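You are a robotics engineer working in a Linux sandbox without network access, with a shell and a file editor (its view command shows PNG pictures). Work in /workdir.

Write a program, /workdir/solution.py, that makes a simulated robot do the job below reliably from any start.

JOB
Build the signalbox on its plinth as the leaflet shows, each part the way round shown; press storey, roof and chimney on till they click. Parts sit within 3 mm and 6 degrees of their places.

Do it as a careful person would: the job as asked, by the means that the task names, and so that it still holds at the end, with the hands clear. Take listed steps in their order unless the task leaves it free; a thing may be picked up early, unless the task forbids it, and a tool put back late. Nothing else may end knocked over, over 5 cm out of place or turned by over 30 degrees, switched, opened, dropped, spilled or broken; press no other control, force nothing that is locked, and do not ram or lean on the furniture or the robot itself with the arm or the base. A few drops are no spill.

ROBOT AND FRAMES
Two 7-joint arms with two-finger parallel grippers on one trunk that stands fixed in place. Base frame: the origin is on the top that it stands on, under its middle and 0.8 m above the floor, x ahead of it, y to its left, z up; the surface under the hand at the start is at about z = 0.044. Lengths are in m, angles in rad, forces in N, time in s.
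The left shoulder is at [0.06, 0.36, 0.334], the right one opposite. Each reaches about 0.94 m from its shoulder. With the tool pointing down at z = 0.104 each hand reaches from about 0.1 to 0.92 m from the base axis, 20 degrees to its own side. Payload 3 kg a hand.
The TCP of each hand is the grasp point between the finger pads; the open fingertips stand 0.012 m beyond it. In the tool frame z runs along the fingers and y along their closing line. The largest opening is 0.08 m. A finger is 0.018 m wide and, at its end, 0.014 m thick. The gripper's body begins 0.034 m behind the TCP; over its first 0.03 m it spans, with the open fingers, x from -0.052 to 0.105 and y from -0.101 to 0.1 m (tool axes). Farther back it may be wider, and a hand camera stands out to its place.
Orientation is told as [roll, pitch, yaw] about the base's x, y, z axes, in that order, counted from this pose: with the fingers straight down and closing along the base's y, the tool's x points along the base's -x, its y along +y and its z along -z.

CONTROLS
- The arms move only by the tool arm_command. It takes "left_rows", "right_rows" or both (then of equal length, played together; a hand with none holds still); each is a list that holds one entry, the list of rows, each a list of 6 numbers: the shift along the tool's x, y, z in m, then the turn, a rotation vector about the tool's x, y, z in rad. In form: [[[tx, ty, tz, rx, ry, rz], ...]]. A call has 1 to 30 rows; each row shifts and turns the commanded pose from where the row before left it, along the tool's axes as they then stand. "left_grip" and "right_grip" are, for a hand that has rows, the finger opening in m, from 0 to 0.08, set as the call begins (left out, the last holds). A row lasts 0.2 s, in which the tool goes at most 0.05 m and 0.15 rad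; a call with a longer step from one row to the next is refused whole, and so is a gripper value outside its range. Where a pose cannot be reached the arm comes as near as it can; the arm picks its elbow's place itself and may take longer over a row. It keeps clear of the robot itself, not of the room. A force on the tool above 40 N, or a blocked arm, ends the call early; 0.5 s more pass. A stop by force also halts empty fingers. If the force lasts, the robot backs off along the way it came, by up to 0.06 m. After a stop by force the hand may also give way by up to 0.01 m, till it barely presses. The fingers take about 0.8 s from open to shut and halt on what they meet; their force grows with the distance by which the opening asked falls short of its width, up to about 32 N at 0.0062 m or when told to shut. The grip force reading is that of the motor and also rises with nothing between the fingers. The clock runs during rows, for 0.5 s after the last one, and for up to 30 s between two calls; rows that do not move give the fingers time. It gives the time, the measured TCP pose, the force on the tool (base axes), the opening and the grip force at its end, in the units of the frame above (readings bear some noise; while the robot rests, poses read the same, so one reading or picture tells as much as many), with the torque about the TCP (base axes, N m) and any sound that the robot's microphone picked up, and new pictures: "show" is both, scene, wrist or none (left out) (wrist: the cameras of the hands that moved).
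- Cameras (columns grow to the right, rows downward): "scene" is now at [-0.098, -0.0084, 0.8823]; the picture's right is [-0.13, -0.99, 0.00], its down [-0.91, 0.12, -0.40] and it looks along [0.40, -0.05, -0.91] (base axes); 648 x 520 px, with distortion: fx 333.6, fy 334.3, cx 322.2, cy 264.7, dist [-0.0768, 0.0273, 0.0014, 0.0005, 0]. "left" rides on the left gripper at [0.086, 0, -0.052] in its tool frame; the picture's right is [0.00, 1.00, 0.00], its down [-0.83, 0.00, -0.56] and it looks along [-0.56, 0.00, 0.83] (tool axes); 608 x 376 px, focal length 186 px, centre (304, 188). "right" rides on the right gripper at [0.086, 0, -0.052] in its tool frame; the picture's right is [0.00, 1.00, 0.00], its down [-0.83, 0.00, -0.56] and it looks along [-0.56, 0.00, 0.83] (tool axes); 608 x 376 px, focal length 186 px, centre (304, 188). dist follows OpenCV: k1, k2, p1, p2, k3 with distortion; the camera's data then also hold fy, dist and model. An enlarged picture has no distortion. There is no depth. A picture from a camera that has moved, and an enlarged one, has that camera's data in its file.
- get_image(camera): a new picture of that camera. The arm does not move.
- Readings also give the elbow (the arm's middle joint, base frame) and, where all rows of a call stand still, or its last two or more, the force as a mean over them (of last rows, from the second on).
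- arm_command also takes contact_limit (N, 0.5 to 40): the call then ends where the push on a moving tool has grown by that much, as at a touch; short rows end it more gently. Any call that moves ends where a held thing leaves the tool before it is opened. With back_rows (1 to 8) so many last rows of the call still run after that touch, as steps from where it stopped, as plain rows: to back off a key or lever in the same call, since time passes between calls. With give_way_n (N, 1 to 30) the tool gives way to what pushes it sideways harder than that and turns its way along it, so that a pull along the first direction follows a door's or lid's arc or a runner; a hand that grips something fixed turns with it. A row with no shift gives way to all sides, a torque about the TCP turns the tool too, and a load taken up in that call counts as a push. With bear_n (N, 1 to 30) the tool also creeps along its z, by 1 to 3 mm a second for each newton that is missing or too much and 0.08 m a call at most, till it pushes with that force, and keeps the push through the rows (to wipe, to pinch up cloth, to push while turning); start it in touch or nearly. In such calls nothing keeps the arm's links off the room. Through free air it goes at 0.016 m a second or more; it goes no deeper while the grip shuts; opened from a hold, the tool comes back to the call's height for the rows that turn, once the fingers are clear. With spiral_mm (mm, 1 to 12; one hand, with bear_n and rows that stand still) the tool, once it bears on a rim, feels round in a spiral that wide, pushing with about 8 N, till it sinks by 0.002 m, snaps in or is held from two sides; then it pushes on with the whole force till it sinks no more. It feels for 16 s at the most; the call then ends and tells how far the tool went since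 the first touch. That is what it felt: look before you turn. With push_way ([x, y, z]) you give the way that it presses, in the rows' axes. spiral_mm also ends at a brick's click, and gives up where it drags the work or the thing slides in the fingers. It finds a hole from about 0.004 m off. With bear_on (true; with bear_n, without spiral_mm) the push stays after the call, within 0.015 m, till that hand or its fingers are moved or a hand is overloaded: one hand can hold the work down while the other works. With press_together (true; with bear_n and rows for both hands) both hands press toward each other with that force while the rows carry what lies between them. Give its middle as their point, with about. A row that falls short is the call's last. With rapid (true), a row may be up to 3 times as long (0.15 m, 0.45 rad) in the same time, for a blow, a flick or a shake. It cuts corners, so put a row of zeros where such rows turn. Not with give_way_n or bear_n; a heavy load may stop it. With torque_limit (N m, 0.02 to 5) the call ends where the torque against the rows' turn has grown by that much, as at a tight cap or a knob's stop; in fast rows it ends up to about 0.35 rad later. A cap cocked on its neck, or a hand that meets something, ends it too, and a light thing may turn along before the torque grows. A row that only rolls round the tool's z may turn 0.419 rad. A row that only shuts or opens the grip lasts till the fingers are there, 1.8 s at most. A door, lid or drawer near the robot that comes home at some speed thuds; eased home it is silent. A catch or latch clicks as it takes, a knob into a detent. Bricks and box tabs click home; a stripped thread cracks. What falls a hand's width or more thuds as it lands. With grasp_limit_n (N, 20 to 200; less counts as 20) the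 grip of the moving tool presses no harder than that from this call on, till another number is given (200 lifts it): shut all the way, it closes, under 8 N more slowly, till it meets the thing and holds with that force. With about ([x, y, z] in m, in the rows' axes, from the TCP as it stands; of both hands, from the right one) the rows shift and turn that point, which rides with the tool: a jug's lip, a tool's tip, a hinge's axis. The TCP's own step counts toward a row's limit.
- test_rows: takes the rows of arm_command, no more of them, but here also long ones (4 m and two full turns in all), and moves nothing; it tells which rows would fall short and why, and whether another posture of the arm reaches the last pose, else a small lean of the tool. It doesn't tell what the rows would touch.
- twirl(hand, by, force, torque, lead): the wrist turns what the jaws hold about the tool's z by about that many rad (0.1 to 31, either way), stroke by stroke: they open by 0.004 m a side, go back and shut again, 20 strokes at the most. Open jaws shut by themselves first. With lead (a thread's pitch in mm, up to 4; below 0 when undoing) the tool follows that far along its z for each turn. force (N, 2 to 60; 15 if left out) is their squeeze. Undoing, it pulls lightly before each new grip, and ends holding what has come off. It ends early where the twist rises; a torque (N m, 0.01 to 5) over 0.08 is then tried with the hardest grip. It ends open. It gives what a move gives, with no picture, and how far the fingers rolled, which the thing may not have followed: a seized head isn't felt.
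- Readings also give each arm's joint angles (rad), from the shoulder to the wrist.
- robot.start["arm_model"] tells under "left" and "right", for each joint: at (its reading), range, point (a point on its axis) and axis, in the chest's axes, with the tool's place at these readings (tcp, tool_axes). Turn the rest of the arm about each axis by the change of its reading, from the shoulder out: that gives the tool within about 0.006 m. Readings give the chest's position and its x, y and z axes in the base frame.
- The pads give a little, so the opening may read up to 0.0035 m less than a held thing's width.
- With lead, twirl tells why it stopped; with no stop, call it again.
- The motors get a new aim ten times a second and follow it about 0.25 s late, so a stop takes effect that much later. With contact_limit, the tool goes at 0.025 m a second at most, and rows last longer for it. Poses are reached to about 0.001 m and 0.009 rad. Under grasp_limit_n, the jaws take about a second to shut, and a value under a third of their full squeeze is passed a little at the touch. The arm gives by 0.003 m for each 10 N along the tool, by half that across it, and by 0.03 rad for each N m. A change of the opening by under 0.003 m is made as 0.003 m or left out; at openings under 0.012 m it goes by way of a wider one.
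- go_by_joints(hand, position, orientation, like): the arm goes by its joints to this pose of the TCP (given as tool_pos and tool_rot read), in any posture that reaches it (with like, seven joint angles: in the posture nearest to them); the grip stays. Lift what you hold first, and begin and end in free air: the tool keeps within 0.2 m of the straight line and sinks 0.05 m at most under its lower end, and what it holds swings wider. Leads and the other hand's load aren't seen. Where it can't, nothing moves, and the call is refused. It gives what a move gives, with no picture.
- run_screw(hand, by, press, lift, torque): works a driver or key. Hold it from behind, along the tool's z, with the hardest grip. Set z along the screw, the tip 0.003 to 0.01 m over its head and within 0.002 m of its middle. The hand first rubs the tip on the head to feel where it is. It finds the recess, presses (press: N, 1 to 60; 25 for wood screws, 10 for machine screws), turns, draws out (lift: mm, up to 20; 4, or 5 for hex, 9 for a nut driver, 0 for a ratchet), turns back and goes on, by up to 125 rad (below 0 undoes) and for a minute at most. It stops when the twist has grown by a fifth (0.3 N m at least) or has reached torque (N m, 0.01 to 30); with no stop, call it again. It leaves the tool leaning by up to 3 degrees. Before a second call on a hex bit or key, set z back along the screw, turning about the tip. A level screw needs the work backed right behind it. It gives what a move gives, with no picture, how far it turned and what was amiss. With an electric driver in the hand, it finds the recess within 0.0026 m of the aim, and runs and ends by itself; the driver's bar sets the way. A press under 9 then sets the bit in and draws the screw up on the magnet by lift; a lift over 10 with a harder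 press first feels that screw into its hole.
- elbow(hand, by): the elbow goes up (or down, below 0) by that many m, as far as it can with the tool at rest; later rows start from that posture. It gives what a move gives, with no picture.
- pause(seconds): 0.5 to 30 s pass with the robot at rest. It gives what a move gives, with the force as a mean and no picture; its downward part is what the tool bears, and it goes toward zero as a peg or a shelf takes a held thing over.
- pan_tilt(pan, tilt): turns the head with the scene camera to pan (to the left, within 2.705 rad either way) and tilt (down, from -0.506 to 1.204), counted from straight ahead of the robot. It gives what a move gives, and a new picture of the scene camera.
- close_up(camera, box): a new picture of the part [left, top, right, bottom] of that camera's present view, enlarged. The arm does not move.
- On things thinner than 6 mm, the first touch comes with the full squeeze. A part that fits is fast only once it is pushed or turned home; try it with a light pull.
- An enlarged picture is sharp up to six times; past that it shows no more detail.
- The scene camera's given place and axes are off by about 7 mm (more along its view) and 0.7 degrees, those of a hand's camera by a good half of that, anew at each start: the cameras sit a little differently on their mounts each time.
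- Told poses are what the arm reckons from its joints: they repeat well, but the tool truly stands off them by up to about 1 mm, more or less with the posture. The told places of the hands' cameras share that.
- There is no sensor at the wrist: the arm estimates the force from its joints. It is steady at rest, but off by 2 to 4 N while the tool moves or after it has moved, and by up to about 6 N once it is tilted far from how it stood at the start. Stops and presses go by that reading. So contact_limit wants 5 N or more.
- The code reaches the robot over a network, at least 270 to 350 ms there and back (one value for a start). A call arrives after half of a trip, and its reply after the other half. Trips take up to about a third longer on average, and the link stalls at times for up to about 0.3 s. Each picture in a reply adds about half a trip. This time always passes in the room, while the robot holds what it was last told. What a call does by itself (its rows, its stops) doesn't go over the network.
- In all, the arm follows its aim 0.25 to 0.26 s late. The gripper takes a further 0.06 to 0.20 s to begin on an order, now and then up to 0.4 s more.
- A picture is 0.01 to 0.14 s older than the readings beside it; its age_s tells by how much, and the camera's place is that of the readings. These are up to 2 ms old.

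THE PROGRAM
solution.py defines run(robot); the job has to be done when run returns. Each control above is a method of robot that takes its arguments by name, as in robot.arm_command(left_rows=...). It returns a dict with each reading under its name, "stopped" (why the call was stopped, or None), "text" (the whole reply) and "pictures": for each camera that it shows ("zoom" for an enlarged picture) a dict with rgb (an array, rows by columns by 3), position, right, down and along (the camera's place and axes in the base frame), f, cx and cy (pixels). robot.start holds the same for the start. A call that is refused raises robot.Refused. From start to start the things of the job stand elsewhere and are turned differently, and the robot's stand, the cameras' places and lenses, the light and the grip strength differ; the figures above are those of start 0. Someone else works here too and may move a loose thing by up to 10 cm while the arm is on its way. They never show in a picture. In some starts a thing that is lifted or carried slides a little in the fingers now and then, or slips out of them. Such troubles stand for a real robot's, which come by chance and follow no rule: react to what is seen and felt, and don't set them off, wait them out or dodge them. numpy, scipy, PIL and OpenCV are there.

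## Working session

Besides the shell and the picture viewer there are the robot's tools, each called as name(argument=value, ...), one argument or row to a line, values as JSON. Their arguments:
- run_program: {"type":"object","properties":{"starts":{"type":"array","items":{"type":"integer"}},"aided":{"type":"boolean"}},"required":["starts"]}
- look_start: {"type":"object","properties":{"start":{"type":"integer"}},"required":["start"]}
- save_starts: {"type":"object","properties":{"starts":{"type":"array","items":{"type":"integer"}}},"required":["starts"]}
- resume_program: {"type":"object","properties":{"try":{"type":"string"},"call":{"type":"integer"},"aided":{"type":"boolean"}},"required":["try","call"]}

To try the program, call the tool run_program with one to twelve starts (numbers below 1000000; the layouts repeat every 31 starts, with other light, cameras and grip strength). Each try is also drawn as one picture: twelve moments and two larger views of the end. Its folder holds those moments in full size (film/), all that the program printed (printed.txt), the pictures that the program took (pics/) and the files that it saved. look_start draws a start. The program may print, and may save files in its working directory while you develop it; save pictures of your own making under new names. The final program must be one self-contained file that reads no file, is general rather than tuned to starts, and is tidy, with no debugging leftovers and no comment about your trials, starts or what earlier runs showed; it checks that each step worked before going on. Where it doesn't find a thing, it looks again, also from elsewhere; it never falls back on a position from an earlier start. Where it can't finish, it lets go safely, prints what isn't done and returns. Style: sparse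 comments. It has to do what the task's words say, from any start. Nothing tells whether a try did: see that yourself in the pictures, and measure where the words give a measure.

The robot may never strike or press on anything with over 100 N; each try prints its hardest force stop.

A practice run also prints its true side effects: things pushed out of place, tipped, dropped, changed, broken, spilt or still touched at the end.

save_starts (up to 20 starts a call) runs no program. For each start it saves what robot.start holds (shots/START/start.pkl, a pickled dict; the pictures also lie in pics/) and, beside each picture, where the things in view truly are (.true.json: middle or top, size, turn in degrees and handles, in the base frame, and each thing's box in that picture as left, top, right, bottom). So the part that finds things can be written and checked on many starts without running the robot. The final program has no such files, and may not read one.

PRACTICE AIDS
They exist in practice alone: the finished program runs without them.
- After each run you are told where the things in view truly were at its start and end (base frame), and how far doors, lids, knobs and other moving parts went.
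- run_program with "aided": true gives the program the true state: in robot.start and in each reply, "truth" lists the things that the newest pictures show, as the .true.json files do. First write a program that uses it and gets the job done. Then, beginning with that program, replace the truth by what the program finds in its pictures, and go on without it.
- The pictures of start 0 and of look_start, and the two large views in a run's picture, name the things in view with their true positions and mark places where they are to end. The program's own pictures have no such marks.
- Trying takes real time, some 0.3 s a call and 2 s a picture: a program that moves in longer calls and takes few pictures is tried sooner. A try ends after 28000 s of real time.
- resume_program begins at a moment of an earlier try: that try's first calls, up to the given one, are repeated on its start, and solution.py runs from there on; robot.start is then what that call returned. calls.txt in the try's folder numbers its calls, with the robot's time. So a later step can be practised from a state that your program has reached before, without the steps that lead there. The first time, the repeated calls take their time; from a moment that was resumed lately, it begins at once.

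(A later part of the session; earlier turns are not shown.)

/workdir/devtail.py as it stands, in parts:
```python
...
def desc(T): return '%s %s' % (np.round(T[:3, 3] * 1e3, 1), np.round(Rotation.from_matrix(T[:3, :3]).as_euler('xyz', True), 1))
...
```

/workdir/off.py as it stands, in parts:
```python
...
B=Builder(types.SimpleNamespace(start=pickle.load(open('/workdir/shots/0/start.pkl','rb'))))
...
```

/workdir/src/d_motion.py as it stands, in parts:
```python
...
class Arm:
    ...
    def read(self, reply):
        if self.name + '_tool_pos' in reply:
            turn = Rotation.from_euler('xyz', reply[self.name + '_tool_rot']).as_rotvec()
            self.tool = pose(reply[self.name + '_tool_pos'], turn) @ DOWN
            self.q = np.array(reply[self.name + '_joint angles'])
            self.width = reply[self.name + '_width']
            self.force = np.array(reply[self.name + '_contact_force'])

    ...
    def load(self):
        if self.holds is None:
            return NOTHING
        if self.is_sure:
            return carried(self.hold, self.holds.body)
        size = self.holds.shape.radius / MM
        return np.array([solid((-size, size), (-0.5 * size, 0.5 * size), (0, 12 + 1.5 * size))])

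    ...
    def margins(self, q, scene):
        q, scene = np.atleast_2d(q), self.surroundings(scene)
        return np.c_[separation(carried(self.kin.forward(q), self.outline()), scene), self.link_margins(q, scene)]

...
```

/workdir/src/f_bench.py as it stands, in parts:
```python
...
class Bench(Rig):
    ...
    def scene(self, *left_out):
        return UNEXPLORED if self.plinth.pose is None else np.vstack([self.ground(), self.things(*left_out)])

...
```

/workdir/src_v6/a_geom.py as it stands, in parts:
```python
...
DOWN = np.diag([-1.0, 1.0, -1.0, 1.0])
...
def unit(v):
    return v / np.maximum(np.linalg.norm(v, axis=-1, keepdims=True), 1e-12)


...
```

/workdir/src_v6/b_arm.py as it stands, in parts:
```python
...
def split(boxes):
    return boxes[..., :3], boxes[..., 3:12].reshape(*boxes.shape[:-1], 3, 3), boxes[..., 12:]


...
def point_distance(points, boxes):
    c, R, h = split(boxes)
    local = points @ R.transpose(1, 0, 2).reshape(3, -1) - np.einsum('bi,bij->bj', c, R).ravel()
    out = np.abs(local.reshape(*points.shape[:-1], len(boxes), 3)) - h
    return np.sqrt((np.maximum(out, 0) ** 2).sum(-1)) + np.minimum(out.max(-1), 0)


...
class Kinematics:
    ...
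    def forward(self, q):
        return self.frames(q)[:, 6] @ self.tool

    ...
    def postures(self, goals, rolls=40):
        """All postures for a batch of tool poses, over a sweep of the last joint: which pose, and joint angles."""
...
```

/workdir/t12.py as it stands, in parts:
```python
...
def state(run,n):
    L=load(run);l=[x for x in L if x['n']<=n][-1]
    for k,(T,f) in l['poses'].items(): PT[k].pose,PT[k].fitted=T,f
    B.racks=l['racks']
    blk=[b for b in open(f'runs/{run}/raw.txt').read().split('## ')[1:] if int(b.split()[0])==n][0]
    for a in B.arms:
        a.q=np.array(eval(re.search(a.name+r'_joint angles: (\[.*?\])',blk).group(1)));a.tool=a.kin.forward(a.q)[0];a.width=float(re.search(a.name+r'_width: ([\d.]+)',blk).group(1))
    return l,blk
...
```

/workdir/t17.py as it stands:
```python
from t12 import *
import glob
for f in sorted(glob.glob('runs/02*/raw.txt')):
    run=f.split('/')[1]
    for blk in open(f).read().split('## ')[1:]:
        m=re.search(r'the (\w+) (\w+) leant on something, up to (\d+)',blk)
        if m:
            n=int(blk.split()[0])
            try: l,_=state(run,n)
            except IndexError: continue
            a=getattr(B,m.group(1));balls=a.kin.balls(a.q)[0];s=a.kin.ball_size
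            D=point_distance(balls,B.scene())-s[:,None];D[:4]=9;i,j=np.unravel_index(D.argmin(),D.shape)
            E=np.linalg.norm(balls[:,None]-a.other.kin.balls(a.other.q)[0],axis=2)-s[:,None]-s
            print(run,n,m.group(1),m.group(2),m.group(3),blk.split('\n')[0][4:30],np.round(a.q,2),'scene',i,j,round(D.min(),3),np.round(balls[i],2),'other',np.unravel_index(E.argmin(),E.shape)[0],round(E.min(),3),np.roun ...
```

```bash
cd /workdir && cat src/d_motion.py
```

```text
# ---------------------------------------------------------------- motion

PARKED = np.array([0, -0.75, 0, 1.6, 0, 2.0, 0])
WAYS_OUT = unit(np.array([(0, 0, 1), (-1, 0, 1), (-1, 0, 0.2), (-0.5, 1, 1), (-0.5, -1, 1), (1, 0, 1.5), (0, 1, 0.3), (0, -1, 0.3)]))
DETOURS = standing_at(np.kron([[0.04], [0.09], [0.16], [0.24]], WAYS_OUT[:6]))


class Trouble(Exception):
    pass


class NoWay(Trouble):
    pass


class Declined(Trouble):
    pass


class Shifted(Trouble):
    pass


class Arm:
    def __init__(self, rig, name):
        self.rig, self.name = rig, name
        start = rig.robot.start
        self.kin = Kinematics(start['arm_model'][name], np.array(start['chest position']))
        self.read(start)
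        self.aim = self.tool.copy()
        self.opening = self.width
        self.holds, self.hold, self.held_width, self.span, self.is_sure = None, None, 0.0, 0.0, True
        self.mount_error, self.white = np.eye(4), np.ones(3, np.float32)
        self.other, self.trail = None, []

    def read(self, reply):
        if self.name + '_tool_pos' in reply:
            turn = Rotation.from_euler('xyz', reply[self.name + '_tool_rot']).as_rotvec()
            self.tool = pose(reply[self.name + '_tool_pos'], turn) @ DOWN
            self.q = np.array(reply[self.name + '_joint angles'])
            self.width = reply[self.name + '_width']
            self.force = np.array(reply[self.name + '_contact_force'])

    def check_hold(self):
        part = self.holds
        if part is None:
            return
        part.pose = self.tool @ self.hold
        if self.width < 0.0006:
            self.holds, self.aim = None, self.tool.copy()
            part.dropped = self.rig.shaken = True
            part.forget()
            raise Trouble('the %s slipped out of the fingers' % part.name)
        if abs(self.width - self.held_width) > 0.003:
            self.held_width, self.aim = self.width, self.tool.copy()
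            self.is_sure &= abs(self.width - self.span) < 0.003
            raise Shifted('the %s shifted in the fingers' % part.name)

    def link_margins(self, q, scene, alone=False):
        """Room that the links have beyond a safety distance: to the scene, to the other arm and to the robot's rest."""
        kin, rival = self.kin, self.other.kin
        balls, size = kin.balls(q), kin.ball_size
        links = slice(4, kin.arm_balls)
        free = point_distance(balls[:, links], scene).min(2) - size[links] - 0.008
        shy = size + np.where(np.arange(len(size)) < kin.arm_balls, 0.03, 0.012)
        theirs = np.linalg.norm(balls[:, 2:, None] - rival.balls(PARKED if alone else self.other.q), axis=3) - shy
        own = np.linalg.norm(balls[:, 11:, None] - balls[:, None, :4], axis=3) - size[:4]
        feet = point_distance(balls[:, 11:], PEDESTAL_AXES) - 0.092
        return np.c_[free.min(1), (theirs.min(2) - shy[2:]).min(1), (np.minimum(own.min(2) - 0.018, feet.min(2)) - size[11:]).min(1)]

    def surroundings(self, scene):
        return np.vstack([scene, carried(self.other.tool, self.other.load())])

    def load(self):
        if self.holds is None:
            return NOTHING
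        if self.is_sure:
            return carried(self.hold, self.holds.body)
        size = self.holds.shape.radius / MM
        return np.array([solid((-size, size), (-0.5 * size, 0.5 * size), (0, 12 + 1.5 * size))])

    def outline(self):
        return np.vstack([hand_boxes(self.width), self.load()])

    def eye(self):
        return self.tool @ CAMERA @ self.mount_error

    def bulk(self):
        """Boxes for the hand and the links as they stand."""
        balls, size = self.kin.balls(self.q)[0, :self.kin.arm_balls], self.kin.ball_size[:self.kin.arm_balls]
        links = np.c_[balls, np.tile(np.eye(3).ravel(), (len(balls), 1)), np.outer(size, [0.8] * 3)]
        return np.vstack([carried(self.tool, hand_boxes(self.width)), links])

    def margins(self, q, scene):
        q, scene = np.atleast_2d(q), self.surroundings(scene)
        return np.c_[separation(carried(self.kin.forward(q), self.outline()), scene), self.link_margins(q, scene)]

    def ease(self, q, scene, alone):
        """How good each posture is, up to 1; below 0 it won't do."""
        room = (self.link_margins(q, self.surroundings(scene), alone) - (0, 0 if alone else 0.012, 0)) / (0.03, 0.03 if alone else 0.06, 0.03)
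        value = np.minimum(room.min(1), (self.kin.slack(q) - 0.08) / 0.25)
        return np.minimum(value, 1) / (1 + 0.15 * q[:, 2] ** 2 + 0.04 * q[:, 4] ** 4)

    def nearness(self, q):
        return 1 / (1 + 0.2 * np.abs(q - self.q) @ (1, 1, 1, 1, 1, 1, 0.4))

    @contextlib.contextmanager
    def imagined(self, q):
        """Plan as if the arm stood in that posture."""
        real = self.q, self.tool
        self.q, self.tool = q, self.kin.forward(q)[0]
        try:
            yield
        finally:
            self.q, self.tool = real

    def reach(self, goals, scene, alone=False):
        """The best posture for each tool pose, and its ease."""
        best, ease = np.zeros((len(goals), 7)), np.full(len(goals), -1.0)
        which, q = self.kin.postures(np.asarray(goals)) if len(goals) else ([], [])
        if len(q):
            value = self.ease(q, scene, alone)
            order = np.argsort(value * self.nearness(q) ** (not alone))
            best[which[order]], ease[which[order]] = q[order], value[order]
        return best, ease

    def reach_around(self, goal, ends, scene):
        """Postures at the ends, from which straight moves pass through the goal; None if there are none."""
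        q = self.kin.postures(goal[None], 90)[1]
        if not len(q):
            return None
        value, found = self.ease(q, scene, True), []
        for end in ends:
            there, arrives = self.kin.follow(np.repeat(end[None], len(q), axis=0), q, 8)
            value = np.minimum(value, np.where(arrives, self.ease(there, scene, True) + 0.05, -1))
            found.append(there)
        best = np.argmax(np.minimum(value, 0.6) * self.nearness(q))
        return [there[best] for there in found] if value[best] > 0 else None

    def mileage(self, path):
        steps = np.vstack([np.linspace(a, b, 6) for a, b in zip(path, path[1:])])
        return np.linalg.norm(np.diff(self.kin.forward(steps)[:, :3, 3], axis=0), axis=1).sum() + 0.015 * len(path)

    def route(self, start, goal, scene, berth=(0.015, 0.007, 0.025, 0)):
        """Joint waypoints to goal: straight, else by way of places near the ends or passed before, else by a random search."""
        ends = np.array([start, goal])
        tight = self.margins(ends, scene) - 0.001

        def free(a, b):
            steps = np.linspace(a, b, 2 + int(np.abs(b - a).max() / 0.025))
            away = np.linalg.norm(steps[:, None] - ends, axis=2)[..., None]
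            need = np.minimum((tight + np.where(tight > 0, 0.01, 0.1) * away).min(1), berth)
            return all((self.margins(steps[k::4], scene) > need[k::4]).all() for k in (3, 1, 0, 2) if k < len(steps))

        if free(start, goal):
            return [start, goal]
        trees = []
        for end in ends:
            vias = self.kin.follow(DETOURS @ self.kin.forward(end), end, 8)[0]
            trees.append([[end]] + [[end, via] for via in vias if free(end, via)])
        back = [start]
        for via in self.trail[::-1]:
            if free(back[-1], via):
                back = back + [via]
                trees[0].append(back)
        for mine, theirs in sorted(itertools.product(*trees), key=lambda pair: self.mileage(pair[0] + pair[1][::-1]))[:250]:
            if free(mine[-1], theirs[-1]):
                return mine + theirs[::-1]
        paths = [path for path in (self.explore(trees, free) for _ in range(3)) if path]
        if not paths and berth[2]:
            return self.route(start, goal, scene, (0.008, 0.004, 0, 0))
        if not paths:
            raise NoWay('no free way for the %s arm' % self.name)
        return min((self.shorten(path, free) for path in paths), key=self.mileage)

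    def shorten(self, path, free):
        for _ in range(3):
            path = [q for a, b in zip(path, path[1:]) for q in (a, (a + b) / 2)] + path[-1:]
            kept = [0]
            while kept[-1] < len(path) - 1:
                i = kept[-1]
                kept.append(next(j for j in range(len(path) - 1, i, -1) if j == i + 1 or free(path[i], path[j])))
            path = [path[i] for i in kept][::-1]
        return path[::-1]

    def explore(self, trees, free):
        """Grow a random tree of paths from each end till the two meet."""
        def grow(tree, aim, strides):
            path = tree[np.linalg.norm(np.array([path[-1] for path in tree]) - aim, axis=1).argmin()]
            for _ in range(strides):
                left = np.linalg.norm(aim - path[-1])
                new = aim if left < 0.4 else path[-1] + (aim - path[-1]) * 0.4 / left
                if not free(path[-1], new):
                    break
                path = path + [new]
                tree.append(path)
                if left < 0.4:
                    break
            return path

        random, trees = self.rig.random, [list(tree) for tree in trees]
        ends = np.array([tree[0][0] for tree in trees])
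        low = np.maximum(ends.min(0) - 0.8, self.kin.low + 0.1)
        high = np.minimum(ends.max(0) + 0.8, self.kin.high - 0.1)
        for k in range(800):
            near = np.clip(random.normal(ends[0] + random.random() * (ends[1] - ends[0]), 0.35), low, high)
            mine = grow(trees[k % 2], near if k % 4 < 2 or k < 40 else random.uniform(low, high), 3)
            theirs = grow(trees[1 - k % 2], mine[-1], 20)
            if np.array_equal(mine[-1], theirs[-1]):
                return (mine + theirs[-2::-1])[::-1 if k % 2 else 1]
        return None

    def way_out(self, q, scene):
        """The posture to which a straight move takes the hand from close among things into the open."""
        tool, lengths = self.kin.forward(q)[0], np.arange(29) * 0.005
        ways = np.vstack([WAYS_OUT, -tool[:3, 2], unit(UP - tool[:3, 2])])
        tracks = standing_at((ways[:, None] * lengths[:, None]).reshape(-1, 3)) @ tool
        room = separation(carried(tracks, self.outline()), self.surroundings(scene), 0.012).reshape(len(ways), -1)
        gain = (room + 3 * np.minimum.accumulate(room, axis=1) - 4 * room[0, 0] - 0.03 * lengths).ravel()
        if gain.max() < 0.003:
            return q
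        there, arrives = self.kin.follow(tracks, q, 8)
        links = self.link_margins(np.vstack([q, there]), self.surroundings(scene))
        gain *= arrives & (links[1:] > np.minimum(links[0], 0.005) - 0.002).all(1)
        return there[gain.argmax()] if gain.max() > 0 else q

    def travel(self, goal, scene):
        """Go to a posture: by the joints through the open, slowly and straight where things are close."""
        end = self.way_out(goal, scene)
        for _ in range(6):
            start = self.way_out(self.q, scene)
            path = self.route(start, end, scene)
            self.trail = self.trail[-6:] + path
            if start is not self.q:
                self.creep(self.kin.forward(start)[0])
            if all(self.swing(a, b) for a, b in zip(path, path[1:])) or self.is_at(self.kin.forward(end)[0], 0.004):
                break
        else:
            raise NoWay('the %s arm strays from its way' % self.name)
        if end is not goal:
            self.creep(self.kin.forward(goal)[0])

    def creep(self, goal):
        stopped = self.move(goal, step=0.005, contact_limit=12)
        if stopped or not self.is_at(goal, 0.008):
            raise Trouble('the %s hand met something' % self.name)

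    def swing(self, a, b):
        """Go along a straight line of the joints: in short stretches where the robot might choose another way, and by rows
        where it might choose another posture. Tells whether the arm has kept to the line."""
        tools, length = self.kin.forward(np.linspace(a, b, 11)), np.abs(b - a).max()
        track = tools[:, :3, 3]
        bulge = np.linalg.norm(track - np.linspace(track[0], track[-1], 11), axis=1).max()
        sag = min(track[0, 2], track[-1, 2]) - track[:, 2].min()
        awkward = b[1] < -0.8 or self.kin.slack(b) < 0.15 or self.link_margins(b, ROBOT_BOXES)[0, 1:].min() < 0.012
        leans_back = b[1] < (-0.6 if track[-1, 2] > 0.45 else -1.3) and not np.allclose(b, PARKED)
        if bulge > 0.12 or sag > 0.03 or awkward and length > 0.4 or leans_back or not self.go_by_joints(tools[-1], b):
            if length > 0.3:
                return self.swing(a, (a + b) / 2) and self.swing((a + b) / 2, b)
            if self.move(*tools[2::2], step=0.03) or not self.is_at(tools[-1], 0.01):
                raise NoWay('the %s arm did not get through' % self.name)
        return np.abs(self.kin.balls(self.q) - self.kin.balls(b))[0, 2:].max() < 0.05

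    def go_by_joints(self, goal, q):
        angles = Rotation.from_matrix((goal @ DOWN)[:3, :3]).as_euler('xyz')
        try:
            stopped = self.rig.call('go_by_joints', hand=self.name, position=goal[:3, 3].tolist(),
                                    orientation=angles.tolist(), like=q.tolist())['stopped']
        except Declined:
            return False
        self.aim = self.tool.copy() if stopped else goal
        if stopped:
            raise NoWay(stopped)
        return True

    def is_at(self, goal, tolerance):
        distance, angle = gap(goal, self.tool)
        return distance < tolerance and angle < 10 * tolerance

    def rows(self, goals, step):
        rows, at = [], self.aim
        for goal in goals:
            distance, angle = gap(at, goal)
            n = max(1, int(np.ceil(max(distance / step, angle / min(0.12, 8 * step)) - 1e-6)))
            track = [blend(at, goal, k / n) for k in range(n + 1)]
            rows += [np.r_[D[:3, 3], turn_of(D)].tolist() for D in (inv(a) @ b for a, b in zip(track, track[1:]))]
            at = goal
        return rows

    def move(self, *goals, step=0.02, grip=None, **options):
        """Move in straight lines through the tool poses; tells why it stopped, if it did."""
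        rows = self.rows(goals, step)
        if grip is not None:
            self.opening = options[self.name + '_grip'] = float(np.clip(grip, 0, 0.08))
        for k in range(0, len(rows), 30):
            reply = self.rig.call('arm_command', **{self.name + '_rows': [rows[k:k + 30]]}, **options)
            if reply['stopped']:
                self.aim = self.tool.copy()
                return reply['stopped']
        self.aim = goals[-1].copy() if self.is_at(goals[-1], 0.006) else self.tool.copy()
        return None

    def bear(self, force, way, rows=6, **options):
        """Push along the way with that force."""
        self.move(*[self.aim] * rows, bear_n=force, push_way=(unit(way) @ self.aim[:3, :3]).tolist(), **options)
        self.aim = self.tool.copy()

    def grip(self, opening, **options):
        return self.move(self.aim, grip=opening, **options)


class Rig:
    def __init__(self, robot):
        self.robot = robot
        self.random = np.random.default_rng(0)
        self.left, self.right = Arm(self, 'left'), Arm(self, 'right')
        self.left.other, self.right.other = self.right, self.left
        self.arms, self.clock, self.clicks, self.shaken = [self.left, self.right], 0.0, 0, False

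    def call(self, control, **arguments):
        try:
            reply = getattr(self.robot, control)(**arguments)
        except self.robot.Refused as refusal:
            raise Declined(str(refusal)) from None
        self.clock = reply.get('time_s', self.clock)
        self.clicks += any(line.startswith('heard') and ('snap' in line or 'click' in line) for line in reply['text'].splitlines())
        for arm in self.arms:
            arm.read(reply)
        for arm in self.arms:
            arm.check_hold()
        return reply
```

```bash
cd /workdir && python3 rawq.py 030_start228 480 492 | cut -c1-260; python3 t17.py 2>/dev/null | tail -20 | cut -c1-200; cat src/b_arm.py
```

```text
480 arm_command {'left_rows': 1, 'left_grip': 0.0}  | time_s: 985.7 tool_pos: [0.2928, -0.3228, 0.0298] contact_force: [-0.5, 0.0, 1.1] width: 0.0152 gripper_force: 33.2 left joints allow a turn about the tool's z of: [5.585, -0.873]
481 arm_command {'left_rows': 3}  | time_s: 987.1 tool_pos: [0.2926, -0.3227, 0.0415] contact_force: [-0.8, -0.7, 0.2] width: 0.0152 gripper_force: 32.9 left joints allow a turn about the tool's z of: [5.585, -0.873]
482 arm_command {'left_rows': 1}  | time_s: 988.2 tool_pos: [0.2923, -0.3227, 0.0503] contact_force: [-1.2, -0.2, -0.9] width: 0.0152 gripper_force: 33.3 left joints allow a turn about the tool's z of: [5.585, -0.873]
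483 go_by_joints {'hand': 'left', 'position': [0.294, -0.321, 0.055]}  | time_s: 989.7 tool_pos: [0.2942, -0.3218, 0.0555] contact_force: [-0.7, 0.9, -0.3] width: 0.0152 gripper_force: 32.8
484 go_by_joints {'hand': 'left', 'position': [0.299, -0.321, 0.063]}  | time_s: 990.8 tool_pos: [0.3003, -0.3217, 0.0636] contact_force: [-0.7, 0.4, -0.5] width: 0.0152 gripper_force: 32.7
485 go_by_joints {'hand': 'left', 'position': [0.345, -0.314, 0.245]}  | time_s: 992.3 tool_pos: [0.3455, -0.3145, 0.2454] contact_force: [-0.4, -0.4, -0.7] width: 0.0152 gripper_force: 32.6
486 go_by_joints {'hand': 'left', 'position': [0.534, 0.045, 0.563]}  | time_s: 994.7 tool_pos: [0.5347, 0.0465, 0.5638] contact_force: [-1.9, -1.0, 0.8] width: 0.0152 gripper_force: 32.7
487 go_by_joints {'hand': 'left', 'position': [0.451, 0.233, 0.693]}  | time_s: 996.4 tool_pos: [0.4519, 0.2332, 0.6939] contact_force: [-1.4, 0.1, 2.2] width: 0.0152 gripper_force: 32.9
488 go_by_joints {'hand': 'left', 'position': [0.375, 0.305, 0.737]}  | time_s: 997.9 tool_pos: [0.3747, 0.3062, 0.7381] contact_force: [-0.5, -0.5, 0.4] width: 0.0152 gripper_force: 32.9
489 arm_command {'left_rows': 5}  | time_s: 999.7 tool_pos: [0.2824, 0.36, 0.763] contact_force: [-1.1, -0.5, 0.6] width: 0.0152 gripper_force: 33.2 left joints allow a turn about the tool's z of: [5.236, -3.665]
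490 go_by_joints {'hand': 'left', 'position': [0.437, 0.109, 0.457]}  | time_s: 1003.9 tool_pos: [0.3907, 0.1945, 0.6111] contact_force: [-0.1, 1.2, 0.2] width: 0.0152 gripper_force: 32.5 the left wrist leant on something, up to 96 N hardest press of base, tru
492 go_by_joints {'hand': 'left', 'position': [0.354, 0.225, 0.383]}  | time_s: 1007.7 tool_pos: [0.3542, 0.2261, 0.3829] contact_force: [-2.2, -1.2, 2.6] width: 0.0152 gripper_force: 32.9 hardest press of base, trunk or arm so far: 45 N stops so far: 1
020_start39 490 left wrist 19 go_by_joints {'hand': 'lef [ 0.75 -0.99 -0.28  2.05  1.04  1.17 -1.12] scene 15 11 -0.01 [0.27 0.45 0.87] other 1 0.313 [-0.018  0.392  0.317]
020_start45 181 left forearm 61 go_by_joints {'hand': 'lef [ 1.48 -1.19 -0.3   1.99  2.24 -0.16 -2.34] scene 5 11 -0.045 [0.11 0.64 0.51] other 0 0.239 [-0.053  0.254  0.271]
023_start110 426 right forearm 7 arm_command {'right_rows': [-0.12  0.23  0.22  2.88  2.34 -0.01 -2.66] scene 23 2 -0.006 [ 0.27 -0.43  0.04] other 0 0.456 [0.018 0.435 0.014]
023_start110 427 right forearm 5 arm_command {'right_rows': [-0.1   0.23  0.21  2.88  2.34 -0.01 -2.67] scene 23 2 -0.007 [ 0.27 -0.43  0.04] other 0 0.456 [0.018 0.435 0.015]
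024_start125 126 left forearm 49 arm_command {'left_rows':  [ 1.36  0.62 -1.19  2.46  1.58  2.5   1.01] scene 15 11 -0.002 [0.48 0.28 0.22] other 23 0.072 [-0.01   0.048  0.164]
024_start125 128 left forearm 13 go_by_joints {'hand': 'lef [ 1.36  0.62 -1.19  2.45  1.58  2.5   1.01] scene 15 11 -0.003 [0.49 0.28 0.22] other 23 0.074 [-0.011  0.05   0.166]
024_start125 129 left forearm 6 go_by_joints {'hand': 'rig [ 1.36  0.62 -1.19  2.45  1.58  2.5   1.01] scene 15 11 -0.003 [0.49 0.28 0.22] other 23 0.083 [-0.011  0.045  0.166]
025_start125 234 left forearm 49 arm_command {'left_rows':  [-0.42  0.33  0.72  2.43  0.96  1.47 -3.06] scene 15 11 -0.003 [0.52 0.26 0.24] other 22 0.054 [-0.011  0.03   0.193]
025_start125 236 left forearm 8 go_by_joints {'hand': 'lef [-0.4   0.24  0.78  2.45  1.05  1.5  -3.03] scene 15 11 0.026 [0.5  0.23 0.27] other 22 0.027 [0.018 0.003 0.184]
029_start187 351 left forearm 47 go_by_joints {'hand': 'lef [ 1.39 -1.4  -0.72  2.86 -1.24 -0.4   0.55] scene 5 11 -0.111 [0.1  0.68 0.41] other 23 0.407 [-0.119  0.383  0.026]
029_start187 352 left forearm 36 go_by_joints {'hand': 'lef [ 1.39 -1.4  -0.72  2.86 -1.25 -0.39  0.55] scene 5 11 -0.112 [0.1  0.68 0.41] other 23 0.408 [-0.12   0.384  0.026]
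029_start187 353 left forearm 19 go_by_joints {'hand': 'rig [ 1.39 -1.4  -0.72  2.86 -1.25 -0.39  0.55] scene 5 11 -0.112 [0.1  0.68 0.41] other 23 0.408 [-0.12   0.384  0.026]
029_start187 354 left forearm 14 go_by_joints {'hand': 'lef [ 1.14 -1.31 -0.52  2.61 -0.98 -0.04  0.48] scene 5 11 -0.051 [0.02 0.66 0.46] other 23 0.421 [-0.059  0.397  0.122]
029_start222 709 left forearm 56 go_by_joints {'hand': 'lef [ 1.52 -0.85 -0.46  1.92  2.43 -0.06 -1.94] scene 5 11 -0.005 [0.13 0.57 0.58] other 0 0.313 [-0.013  0.277  0.279]


# ---------------------------------------------------------------- collision boxes

def solid(xs, ys, zs, T=np.eye(4)):
    """An oriented box (given in mm) as one row: centre, axes, half sizes."""
    span = np.array([xs, ys, zs]) * MM
    return np.r_[apply(T, span.mean(1)), T[:3, :3].ravel(), np.abs(span[:, 1] - span[:, 0]) / 2]


def split(boxes):
    return boxes[..., :3], boxes[..., 3:12].reshape(*boxes.shape[:-1], 3, 3), boxes[..., 12:]


def carried(T, boxes):
    c, R, h = split(np.asarray(boxes))
    turn = T[..., None, :3, :3]
    c = (turn @ c[..., None])[..., 0] + T[..., None, :3, 3]
    return np.concatenate([c, (turn @ R).reshape(*c.shape[:-1], 9), np.broadcast_to(h, c.shape)], -1)


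def point_distance(points, boxes):
    c, R, h = split(boxes)
    local = points @ R.transpose(1, 0, 2).reshape(3, -1) - np.einsum('bi,bij->bj', c, R).ravel()
    out = np.abs(local.reshape(*points.shape[:-1], len(boxes), 3)) - h
    return np.sqrt((np.maximum(out, 0) ** 2).sum(-1)) + np.minimum(out.max(-1), 0)


def separation(moving, fixed, enough=0.03):
    """Least separating-axis gap between each set of moving boxes and the fixed boxes."""
    least = np.full(len(moving), enough)
    if not len(fixed):
        return least
    reach = np.linalg.norm(moving[..., 12:], axis=-1)[..., None]
    n, i, j = np.nonzero(point_distance(moving[..., :3], fixed) < reach + enough)
    (ca, Ra, ha), (cb, Rb, hb) = split(moving[n, i]), split(fixed[j])
    R = Ra.transpose(0, 2, 1) @ Rb
    t = ((cb - ca)[:, None] @ Ra)[:, 0]
    A = np.abs(R)
    gaps = [np.abs(t) - ha - (A @ hb[..., None])[..., 0],
            np.abs((t[:, None] @ R)[:, 0]) - hb - (ha[:, None] @ A)[:, 0]]
    p, q = [1, 2, 0], [2, 0, 1]
    for k, u, v in zip(range(3), p, q):
        length = np.sqrt(np.maximum(1 - R[:, k] ** 2, 0))
        apart = (np.abs(t[:, [v]] * R[:, u] - t[:, [u]] * R[:, v]) - ha[:, [u]] * A[:, v] - ha[:, [v]] * A[:, u]
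                 - hb[:, p] * A[:, k][:, q] - hb[:, q] * A[:, k][:, p])
        gaps.append(np.where(length > 0.02, apart / np.maximum(length, 0.02), -1))
    np.minimum.at(least, n, np.hstack(gaps).max(1))
    return least


NOTHING = np.zeros((0, 15))
PALM = np.array([
    solid((-20, 20), (-102, 102), (-108, -34)),
    solid((-53, -20), (-18, 18), (-80, -40)),
    solid((-14, 14), (-15, 15), (-14, 14), shift(0.092, 0, -0.064) @ rot_y(-34 * DEG)),
    solid((-32, 32), (-6, 6), (-6, 6), shift(0.056, 0, -0.084) @ rot_y(-20 * DEG)),
    solid((-45, 45), (-45, 45), (-160, -96)),
    solid((-12, 12), (-104, 104), (-128, -108)),
    solid((-75, -20), (-75, 75), (-150, -108)),
])


def finger_boxes(width):
    w = width / MM / 2
    return np.array([box for s in (1, -1) for box in (
        solid((-9, 9), (s * w, s * (w + 14.5)), (-8, 12)),
        solid((-10, 10), (s * (w + 6), s * (w + 21)), (-18, -8)),
        solid((-10.5, 10.5), (s * (w + 6), s * (w + 27)), (-34, -18)))])


def hand_boxes(width):
    return np.vstack([PALM, finger_boxes(width)])


ROBOT_BOXES = np.array(
    [solid((-70, 50), (-50, 50), (0, 130)), solid((-25, 25), (-25, 25), (100, 950), rot_y(-9 * DEG))]
    + [box for y in (360, -360) for box in (solid((-100, 135), (y - 95, y + 95), (0, 35)),
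                                            solid((-70, 130), (y - 72, y + 72), (0, 150)),
                                            solid((-5, 125), (y - 65, y + 65), (0, 280)))])
PEDESTAL_AXES = np.array([solid((60, 60), (y, y), (60, 140)) for y in (360, -360)])


# ---------------------------------------------------------------- arm kinematics

def turn_between(axis, u, v):
    return np.arctan2(np.cross(u, v) @ axis, (u * v).sum(-1) - (u @ axis) * (v @ axis))


def two_turns(outer, inner, u, v, side):
    """Angles about two axes at right angles that take u to v, and whether there are any."""
    along_outer, along_inner = v @ outer, u @ inner
    rest = (v * v).sum(-1) - along_outer ** 2 - along_inner ** 2
    between = (np.multiply.outer(along_outer, outer) + np.multiply.outer(along_inner, inner)
               + np.multiply.outer(side * np.sqrt(np.abs(rest)), np.cross(outer, inner)))
    return turn_between(outer, between, v), turn_between(inner, u, between), rest > 0


class Kinematics:
    def __init__(self, model, chest):
        self.zero = np.array(model['at'])
        self.low, self.high = np.array(model['range']).T
        self.axes = unit(np.array(model['axis']))
        self.points = np.array(model['point']) + chest
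        self.tool = np.eye(4)
        self.tool[:3, :3] = Rotation.from_matrix(np.array(model['tool_axes']).T).as_matrix()
        self.tool[:3, 3] = np.array(model['tcp']) + chest
        self.cross = np.array([np.cross(np.eye(3), a) for a in self.axes])
        self._place_balls()

    def _place_balls(self):
        shoulder, _, upper, elbow, wrist = self.points[:5]
        a = self.axes
        fore = a[4] * np.sign(a[4] @ (wrist - elbow))
        balls = [(0, shoulder + s * 0.06 * a[1], 0.072) for s in (1, -1)]
        balls += [(1, shoulder + s * (upper - shoulder), 0.062) for s in (0.35, 0.6, 0.85)]
        balls += [(2, elbow + s * 0.055 * a[3], 0.068) for s in (1, -1)]
        balls += [(4, wrist - back * fore - out * a[5], r) for back, out, r in (
            (0.34, 0, 0.062), (0.28, 0, 0.062), (0.21, 0, 0.06), (0.14, 0.04, 0.05),
            (0.07, 0.07, 0.045), (0, 0.07, 0.058), (0, 0, 0.055))]
        balls += [(5, apply(self.tool, (0, 0, z)), 0.05) for z in (-0.19, -0.25)]
        balls += [(5, (wrist + apply(self.tool, (0, 0, -0.21))) / 2, 0.055)]
        self.arm_balls = len(balls)
        balls += [(6, apply(self.tool, p), r) for p, r in (
            ((0, 0, -0.135), 0.06), ((0, 0, -0.07), 0.055), ((0, 0.07, -0.075), 0.048),
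            ((0, -0.07, -0.075), 0.048), ((0.09, 0, -0.065), 0.028),
            ((0, 0.04, -0.008), 0.03), ((0, -0.04, -0.008), 0.03))]
        self.ball_link, self.ball_at, self.ball_size = (np.array(x) for x in zip(*balls))

    def spin(self, joint, angles):
        t, K = np.asarray(angles)[:, None, None], self.cross[joint]
        return np.eye(3) + np.sin(t) * K + (1 - np.cos(t)) * (K @ K)

    def frames(self, q):
        t = (np.atleast_2d(q) - self.zero)[..., None, None]
        G = np.zeros((len(t), 7, 4, 4))
        G[..., :3, :3] = np.eye(3) + np.sin(t) * self.cross + (1 - np.cos(t)) * (self.cross @ self.cross)
        G[..., :3, 3] = self.points - (G[..., :3, :3] @ self.points[..., None])[..., 0]
        G[..., 3, 3] = 1
        for i in range(1, 7):
            G[:, i] = G[:, i - 1] @ G[:, i]
        return G

    def forward(self, q):
        return self.frames(q)[:, 6] @ self.tool

    def balls(self, q):
        G = self.frames(q)[:, self.ball_link]
        return (G[..., :3, :3] @ self.ball_at[..., None])[..., 0] + G[..., :3, 3]

    def follow(self, goals, q, steps=6):
        """Postures that the arm comes to when it moves from q to nearby tool poses, and whether it gets there."""
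        q = q + np.zeros((len(goals), 1))
        for k in range(steps + 1):
            G = self.frames(q)
            T = G[:, 6] @ self.tool
            error = np.c_[goals[:, :3, 3] - T[:, :3, 3],
                          0.3 * turn_of(goals[:, :3, :3] @ T[:, :3, :3].transpose(0, 2, 1))]
            if k == steps:
                return q, np.linalg.norm(error, axis=1) < 0.001
            axes = (G[..., :3, :3] @ self.axes[..., None])[..., 0]
            points = (G[..., :3, :3] @ self.points[..., None])[..., 0] + G[..., :3, 3]
            Jt = np.concatenate([np.cross(axes, T[:, None, :3, 3] - points), 0.3 * axes], 2)
            step = (Jt @ np.linalg.solve(Jt.transpose(0, 2, 1) @ Jt + 1e-4 * np.eye(6), error[..., None]))[..., 0]
            q += step / np.maximum(1, np.abs(step).max(1, keepdims=True) / 0.25)
            q = np.clip(q, self.low + 0.03, self.high - 0.03)

    def postures(self, goals, rolls=40):
        """All postures for a batch of tool poses, over a sweep of the last joint: which pose, and joint angles."""
        a, p = self.axes, self.points
        shoulder, elbow, wrist = p[0], p[3], p[4]
        which = np.repeat(np.arange(len(goals)), rolls)
        t7 = np.tile(np.linspace(self.low[6] + 0.1, self.high[6] - 0.1, rolls), len(goals)) - self.zero[6]
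        G = (goals @ inv(self.tool))[which]
        R6 = G[:, :3, :3] @ self.spin(6, -t7)
        to_shoulder = shoulder - (R6 @ (wrist - p[6]) + G[:, :3, :3] @ p[6] + G[:, :3, 3])
        fore, upper = wrist - elbow, shoulder - elbow
        bend = (fore @ fore + upper @ upper - (to_shoulder ** 2).sum(1)) / (2 * np.sqrt((fore @ fore) * (upper @ upper)))
        now = turn_between(a[3], fore, upper)
        t4 = now - np.sign(now) * np.arccos(np.clip(bend, -1, 1))
        R4 = self.spin(3, t4)
        found = []
        for side in (1, -1):
            t5, t6, fits = two_turns(a[4], a[5], (to_shoulder[:, None] @ R6)[:, 0], upper @ R4 - fore, side)
            R3 = R6 @ (R4 @ self.spin(4, t5) @ self.spin(5, t6)).transpose(0, 2, 1)
            for flip in (1, -1):
                t1, t2, _ = two_turns(a[0], a[1], a[2], R3 @ a[2], flip)
                rest = (self.spin(0, t1) @ self.spin(1, t2)).transpose(0, 2, 1) @ R3
                q = self.zero + np.c_[t1, t2, turn_between(a[2], a[1], rest @ a[1]), t4, t5, t6, t7]
                middle = (self.low + self.high) / 2
                q = (q - middle + np.pi) % (2 * np.pi) + middle - np.pi
                good = fits & (np.abs(bend) < 1) & (self.slack(q) > 0.05) & (np.abs(q[:, 2]) < 2.0)
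                found.append(np.c_[which, q][good])
        found = np.vstack(found)
        return found[:, 0].astype(int), found[:, 1:]

    def slack(self, q):
        return np.minimum(q - self.low, self.high - q).min(-1)
```

```bash
cd /workdir && cat > t32.py <<'EOF'
from t12 import *
M=pickle.load(open('runs/030_start228/moves.pkl','rb'))
a=B.left
for n in range(484,493):
    try: l,blk=state('030_start228',n)
    except IndexError: continue
    print(n,blk.split('\n')[0][:70],a.q,np.round(a.margins(a.q,B.scene())[0],3))
l,blk=state('030_start228',490);print(blk)
q=a.q.copy()
balls=a.kin.balls(q)[0];D=point_distance(balls,B.scene())-a.kin.ball_size[:,None]
for i in range(4,len(balls)): print(i,np.round(balls[i],3),D[i].argmin(),round(D[i].min(),3))
l,blk=state('030_start228',489);q0=a.q.copy()
for m in M:
    if m[0]=='left' and np.abs(m[1]-q0).max()<0.01: print(np.round(m[1],2),np.round(m[2],2),m[5]);goal=m[2]
for t in np.linspace(0,1,11):
    qq=q0+t*(goal-q0);print(round(t,1),np.round(qq,2),np.round(a.kin.forward(qq)[0,:3,3],3),np.round(a.margins(qq,B.scene())[0],3))
EOF
python3 t32.py
```

```text
484 484 go_by_joints {'hand': 'left', 'position': [0.2998955663682483, -0. [ 0.726  1.035  0.67   1.401 -0.66   0.939  1.834] [0.021 0.062 0.009 0.037]
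485 485 go_by_joints {'hand': 'left', 'position': [0.34581163572129814, -0 [ 0.637  0.721  0.712  1.45  -0.517  1.045  1.553] [0.03  0.127 0.049 0.14 ]
486 486 go_by_joints {'hand': 'left', 'position': [0.5348231469749257, 0.0 [ 0.309 -0.007  0.372  1.522 -0.279  1.531  0.782] [0.03  0.149 0.195 0.323]
487 487 go_by_joints {'hand': 'left', 'position': [0.45199047702068684, 0. [ 0.141 -0.379  0.195  1.562 -0.138  1.765  0.391] [0.03  0.133 0.31  0.325]
488 488 go_by_joints {'hand': 'left', 'position': [0.37507139006591494, 0. [ 0.072 -0.56   0.098  1.576 -0.072  1.888  0.192] [0.03  0.114 0.38  0.32 ]
489 489 arm_command {'left_rows': 5}  [ 0.098 -0.75  -0.024  1.6   -0.045  2.004  0.051] [0.03  0.118 0.431 0.302]
490 490 go_by_joints {'hand': 'left', 'position': [0.43718677834797454, 0. [ 0.066 -0.628 -0.026  2.122  0.81   1.66  -1.58 ] [ 0.03  -0.003  0.425  0.288]
492 492 go_by_joints {'hand': 'left', 'position': [0.35443039980126667, 0. [ 0.59  -0.653  0.091  2.566 -0.417  1.426 -2.595] [0.03  0.029 0.328 0.17 ]
490 go_by_joints {'hand': 'left', 'position': [0.43718677834797454, 0.10980501650152558, 0.4573655409348413]} 
 time_s: 1003.9
left_tool_pos: [0.3907, 0.1945, 0.6111]
left_tool_rot: [0.035, -0.822, -1.71]
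left_contact_force: [-0.1, 1.2, 0.2]
left_torque: [0.11, 0.12, -0.19]
left_width: 0.0152
left_gripper_force: 32.5
left_joint angles: [0.066, -0.628, -0.026, 2.122, 0.81, 1.66, -1.58]
left_elbow: [-0.059, 0.3699, 0.6381]
right_tool_pos: [0.2826, -0.3601, 0.7637]
right_tool_rot: [0.003, -0.29, -0.002]
right_contact_force: [0.5, 0.3, 1.3]
right_torque: [0.15, 0.05, -0.08]
right_width: 0.0683
right_gripper_force: 0.1
right_joint angles: [-0.002, -0.75, -0.002, 1.599, 0.003, 2.002, 0.0]
right_elbow: [-0.0948, -0.36, 0.622]
the left wrist leant on something, up to 96 N
chest position: [0.0001, -0.0001, 0.3337]
chest axes: [[1.0, 0.0, 0.0], [0.0, 1.0, 0.0], [0.0, 0.0, 1.0]]
head pan, tilt: [-0.021, 1.134]
hardest press of base, trunk or arm so far: 45 N
stops so far: 1
stopped (left hand): the arm was blocked; the commanded pose is now the measured one

4 [-0.097  0.37   0.552] 23 0.225
5 [-0.056  0.425  0.638] 11 0.225
6 [-0.061  0.315  0.639] 20 0.222
7 [-0.021  0.37   0.724] 11 0.255
8 [0.039 0.367 0.729] 11 0.221
9 [0.109 0.364 0.734] 11 0.184
10 [0.175 0.334 0.769] 11 0.178
11 [0.242 0.31  0.796] 11 0.162
12 [0.312 0.307 0.801] 11 0.11
13 [0.318 0.355 0.75 ] 11 0.071
14 [0.404 0.333 0.74 ] 11 0.042
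15 [0.408 0.376 0.781] 11 0.005
16 [0.362 0.351 0.752] 11 0.048
17 [0.4   0.292 0.703] 11 0.067
18 [0.396 0.245 0.658] 11 0.113
19 [0.466 0.241 0.663] 11 0.081
20 [0.327 0.257 0.66 ] 11 0.152
21 [0.404 0.302 0.589] 11 0.089
22 [0.431 0.195 0.617] 11 0.156
23 [0.352 0.204 0.615] 11 0.196
[ 0.1  -0.75 -0.02  1.6  -0.04  2.    0.05] [ 0.07  0.48  0.33  1.42  0.66  2.56 -2.36] False
0.0 [ 0.1  -0.75 -0.02  1.6  -0.04  2.    0.05] [0.283 0.359 0.764] [0.03  0.118 0.431 0.302]
0.1 [ 0.1  -0.63  0.01  1.58  0.03  2.06 -0.19] [0.318 0.324 0.734] [0.03  0.102 0.425 0.299]
0.2 [ 0.09 -0.5   0.05  1.56  0.1   2.12 -0.43] [0.348 0.291 0.701] [0.03  0.084 0.398 0.3  ]
0.3 [ 0.09 -0.38  0.08  1.54  0.17  2.17 -0.67] [0.373 0.259 0.667] [0.03  0.065 0.378 0.304]
0.4 [ 0.09 -0.26  0.12  1.53  0.24  2.23 -0.91] [0.392 0.23  0.633] [0.03  0.05  0.366 0.292]
0.5 [ 0.08 -0.13  0.16  1.51  0.31  2.28 -1.15] [0.406 0.203 0.599] [0.03  0.039 0.363 0.281]
0.6 [ 0.08 -0.01  0.19  1.49  0.38  2.34 -1.39] [0.416 0.179 0.567] [0.03  0.032 0.368 0.272]
0.7 [ 0.08  0.11  0.23  1.47  0.45  2.39 -1.64] [0.424 0.157 0.536] [0.03  0.029 0.381 0.265]
0.8 [ 0.07  0.24  0.26  1.45  0.52  2.45 -1.88] [0.429 0.139 0.508] [0.03  0.029 0.398 0.26 ]
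0.9 [ 0.07  0.36  0.3   1.43  0.59  2.51 -2.12] [0.433 0.123 0.482] [0.03  0.023 0.418 0.256]
1.0 [ 0.07  0.48  0.33  1.42  0.66  2.56 -2.36] [0.437 0.11  0.458] [0.03  0.02  0.404 0.253]
```

```bash
cd /workdir && cat >> t32.py <<'EOF'
print('----')
G=a.kin.forward(goal);print(desc(G[0]),Rotation.from_matrix((G[0]@DOWN)[:3,:3]).as_euler('xyz'),a.kin.low,a.kin.high)
w,Q=a.kin.postures(G,200)
d=unit(q-q0);c=unit(Q-q0)@d
for k in np.argsort(-c)[:4]: print(np.round(Q[k],2),c[k])
for s in np.arange(1,2.6,0.2): print(round(s,1),np.round(q0+s*(q-q0),2),desc(a.kin.forward(q0+s*(q-q0))[0]))
EOF
python3 t32.py | sed -n '/^----/,$p'; cat t26.py
```

```text
----
[437.1 109.8 457.9] [179.93  83.88  -0.05] [ 0.001 -1.464  3.141] [-2.862 -1.728 -2.862  0.105 -2.862 -0.576 -3.648] [2.862 1.728 2.862 3.037 2.862 3.124 2.077]
[ 0.26  0.47  0.08  1.4   0.7   2.61 -2.44] 0.7880234802874913
[ 0.19  0.47  0.17  1.41  0.69  2.59 -2.41] 0.7877932056872597
[ 0.33  0.47 -0.    1.39  0.71  2.63 -2.47] 0.7867975283021026
[ 0.13  0.48  0.26  1.41  0.68  2.58 -2.38] 0.7860245412485083
1.0 [ 0.07 -0.63 -0.03  2.12  0.81  1.66 -1.58] [390.9 194.  610.7] [178.08  47.09  81.96]
1.2 [ 0.06 -0.6  -0.03  2.23  0.98  1.59 -1.91] [407.3 176.9 585.9] [158.23  54.32  58.28]
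1.4 [ 0.05 -0.58 -0.03  2.33  1.15  1.52 -2.23] [424.4 166.9 560. ] [132.64  54.35  33.45]
1.6 [ 0.05 -0.55 -0.03  2.44  1.32  1.45 -2.56] [441.7 164.3 530.9] [112.22  47.85  17.69]
1.8 [ 0.04 -0.53 -0.03  2.54  1.49  1.38 -2.88] [457.8 168.9 496.9] [99.8  38.54 13.04]
2.0 [ 0.03 -0.51 -0.03  2.64  1.66  1.32 -3.21] [470.3 180.3 456.6] [92.99 28.94 16.07]
2.2 [ 0.03 -0.48 -0.03  2.75  1.84  1.25 -3.54] [476.7 197.5 409.8] [90.07 19.85 23.67]
2.4 [ 0.02 -0.46 -0.03  2.85  2.01  1.18 -3.86] [474.2 219.3 357.3] [90.31 11.07 33.43]
from off import *
np.set_printoptions(precision=2,suppress=True,linewidth=220)
D=np.load('gbj.npy');F=np.load('gbjF.npy');ok=~np.isnan(F[:,0]);np_=F[:,8]>0.01
m=np.flatnonzero(~ok&(F[:,1]>.5))
seen=[]
for i in m:
    r=D[i]
    k=[j for j,(x,_) in enumerate(seen) if np.abs(x[8:15]-r[8:15]).max()<.25 and x[0]==r[0]]
    if k: seen[k[0]][1]+=1
    else: seen.append([r,1])
for r,n in seen:
    a=B.left if r[0] else B.right;b=a.kin.balls(r[8:15])[0]
    print(n,'LR'[1-int(r[0])],r[8:15],'len %.1f'%np.abs(r[8:15]-r[1:8]).max(),a.kin.forward(r[8:15])[0][:3,3],'el',(b[5]+b[6])/2,'other',np.abs(r[22:29]-PARKED).max().round(1))
```

```bash
cd /workdir && cat t23.py; echo ----; cat t24.py | head -30
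```

```text
from off import *
import re,pickle,glob,os
np.set_printoptions(precision=2,suppress=True,linewidth=220)
rows=[]
for d in sorted(glob.glob('runs/*')):
    if not (os.path.exists(d+'/moves.pkl') and os.path.exists(d+'/raw.txt')): continue
    m=pickle.load(open(d+'/moves.pkl','rb'))
    blks=[b for b in open(d+'/raw.txt').read().split('## ')[1:] if b.split()[1]=='go_by_joints']
    k=0
    for h,q0,like,oq,w,ref in m:
        a=getattr(B,h)
        if ref: rows.append((h=='left',*q0,*like,*np.full(7,np.nan),*oq,0));continue
        if k>=len(blks): break
        pos=np.array(eval(re.search(r"'position': (\[.*?\])",blks[k]).group(1)))
        if np.linalg.norm(a.kin.forward(like)[0][:3,3]-pos)>0.004: continue
        got=np.array(eval(re.search(h+r'_joint angles: (\[.*?\])',blks[k]).group(1)));st='stopped' in blks[k];k+=1
        rows.append((h=='left',*q0,*like,*got,*oq,st))
D=np.array(rows,float);np.save('gbj.npy',D)
dev=np.abs(D[:,15:22]-D[:,8:15]).max(1)
print(len(D),np.isnan(dev).sum(),[(t,(dev>t).sum()) for t in (.02,.05,.1,.2,.4,.8)])
print(B.left.kin.low,B.left.kin.high)
for r,e in zip(D,dev):
    if e>0.25:
        a=B.left if r[0] else B.right;T=a.kin.forward(r[8:15])[0]
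        print('L' if r[0] else 'R',r[8:15],'d',r[15:22]-r[8:15],'len %.1f'%np.abs(r[8:15]-r[1:8]).max(),T[:3,3],'sl %.2f'%a.kin.slack(r[8:15]),int(r[-1]))
----
from off import *
np.set_printoptions(precision=2,suppress=True,linewidth=220)
D=np.load('gbj.npy');F=[]
for r in D:
    a=B.left if r[0] else B.right;s=1 if r[0] else -1;like,got=r[8:15],r[15:22]
    T=a.kin.forward(like)[0];b=a.kin.balls(like)[0]
    e=np.nan if np.isnan(got[0]) else np.linalg.norm(a.kin.balls(got)[0]-b,axis=1)[2:14].max()
    el=(b[5]+b[6])/2
    F.append((e,T[2,3],T[2,2],like[1],el[0],el[2],b[13][2],np.abs(like-r[1:8]).max(),np.abs(like-PARKED).max(),a.kin.slack(like),like[3],like[5]))
F=np.array(F);np.save('gbjF.npy',F)
names='z toolz q2 elx elz wristz len fromP slack q4 q6'.split()
ok=~np.isnan(F[:,0]);np_=F[:,8]>0.01
print('parked goals',(~np_&ok).sum(),np.nanmax(F[~np_,0]))
for k,n in enumerate(names,1):
    edges=np.quantile(F[ok&np_,k],[0,.005,.02,.05,.1,.3,.7,.9,.95,.98,.995,1]);out=[]
    for lo,hi in zip(edges,edges[1:]):
        m=ok&np_&(F[:,k]>=lo)&(F[:,k]<=hi);out.append('%.2f:%d/%d'%(lo,(F[m,0]>0.05).sum(),m.sum()))
    print(n,*out)
m=ok&(F[:,0]>0.05)
print(F[m][np.argsort(F[m,1])])
```

```bash
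cd /workdir && cat > t33.py <<'EOF'
from off import *
import re,pickle,glob,os
np.set_printoptions(precision=2,suppress=True,linewidth=220)
rows=[];names=[]
for d in sorted(glob.glob('runs/*')):
    if not (os.path.exists(d+'/moves.pkl') and os.path.exists(d+'/raw.txt')): continue
    m=pickle.load(open(d+'/moves.pkl','rb'))
    allb=open(d+'/raw.txt').read().split('## ')[1:]
    T=[float(re.search(r'time_s: ([\d.]+)',b).group(1)) for b in allb];N=[int(b.split()[0]) for b in allb]
    idx=[i for i,b in enumerate(allb) if b.split()[1]=='go_by_joints']
    k=0;R=[]
    for h,q0,like,oq,w,ref in m:
        a=getattr(B,h)
        if ref: continue
        if k>=len(idx): break
        i=idx[k];b=allb[i]
        pos=np.array(eval(re.search(r"'position': (\[.*?\])",b).group(1)))
        if np.linalg.norm(a.kin.forward(like)[0][:3,3]-pos)>0.004: continue
        got=np.array(eval(re.search(h+r'_joint angles: (\[.*?\])',b).group(1)));st='stopped' in b;k+=1
        follows=i>0 and N[i-1]==N[i]-1 and allb[i-1].split()[1]=='go_by_joints' and ("'%s'"%h) in allb[i-1].split('\n')[0]
        R.append((h=='left',*q0,*like,*got,*oq,st,T[i]-T[i-1] if i else 0,follows,w,N[i],len(names)))
    rows+=R;names.append(d)
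D=np.array(rows,float);pickle.dump((D,names),open('gbj2.pkl','wb'))
L=np.abs(D[:,15:22]-D[:,1:8]).max(1);dt=D[:,30];f=D[:,31]>0
print(len(D),f.sum())
for lo,hi in zip(np.arange(0,3.6,.3),np.arange(.3,4,.3)):
    for nm,ff in(('follow',f),('first',~f)):
        m=ff&(L>=lo)&(L<hi);r=dt[m]-1.28*L[m]
        if m.any(): print('%.1f'%lo,nm,m.sum(),np.quantile(r,[0,.05,.5,.9,.97,.99,1]))
EOF
python3 t33.py
```

```text
11072 5702
0.0 follow 1894 [0.9  0.99 1.1  1.26 1.77 1.93 5.2 ]
0.0 first 799 [-0.32  1.13  1.76  3.29 11.01 19.32 34.9 ]
0.3 follow 1552 [ 0.87  0.99  1.14  1.51  1.96  2.19 31.71]
0.3 first 841 [-0.74  1.1   1.95  6.55 12.34 21.   34.14]
0.6 follow 818 [0.97 1.05 1.28 1.8  2.06 2.21 2.63]
0.6 first 798 [-1.15  1.22  1.87  7.05 14.31 20.28 35.61]
0.9 follow 506 [0.96 1.04 1.24 1.51 1.85 2.18 2.84]
0.9 first 566 [-1.25  1.23  1.81  4.04  8.24 19.09 31.75]
1.2 follow 352 [0.99 1.05 1.17 1.52 1.7  1.98 3.19]
1.2 first 485 [ 1.    1.23  1.8   3.62 19.73 21.75 33.84]
1.5 follow 216 [1.01 1.07 1.18 1.65 1.86 2.24 2.8 ]
1.5 first 345 [ 1.12  1.22  1.81  3.08  7.16 12.57 15.9 ]
1.8 follow 86 [1.02 1.08 1.2  1.71 1.9  2.07 2.76]
1.8 first 203 [-2.42  1.24  1.73  2.57  5.55  8.46 14.99]
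2.1 follow 86 [1.05 1.08 1.25 1.86 1.94 2.59 2.65]
2.1 first 262 [1.15 1.28 1.79 2.61 3.   3.89 6.63]
2.4 follow 81 [1.07 1.11 1.22 1.37 1.83 2.06 2.16]
2.4 first 199 [ 1.21  1.39  1.93  2.77 19.6  19.95 30.78]
2.7 follow 37 [1.04 1.12 1.23 1.37 1.4  1.88 2.14]
2.7 first 201 [ 1.25  1.69  1.9   2.43  6.31 31.68 31.71]
3.0 follow 25 [1.18 1.2  1.25 1.41 1.53 1.57 1.58]
3.0 first 338 [ 1.23  1.51  1.92  2.33  5.98 17.19 20.62]
3.3 follow 16 [1.22 1.23 1.27 1.35 1.57 1.69 1.74]
3.3 first 128 [-4.52  1.75  1.96  2.17  2.81  8.61 17.57]
```

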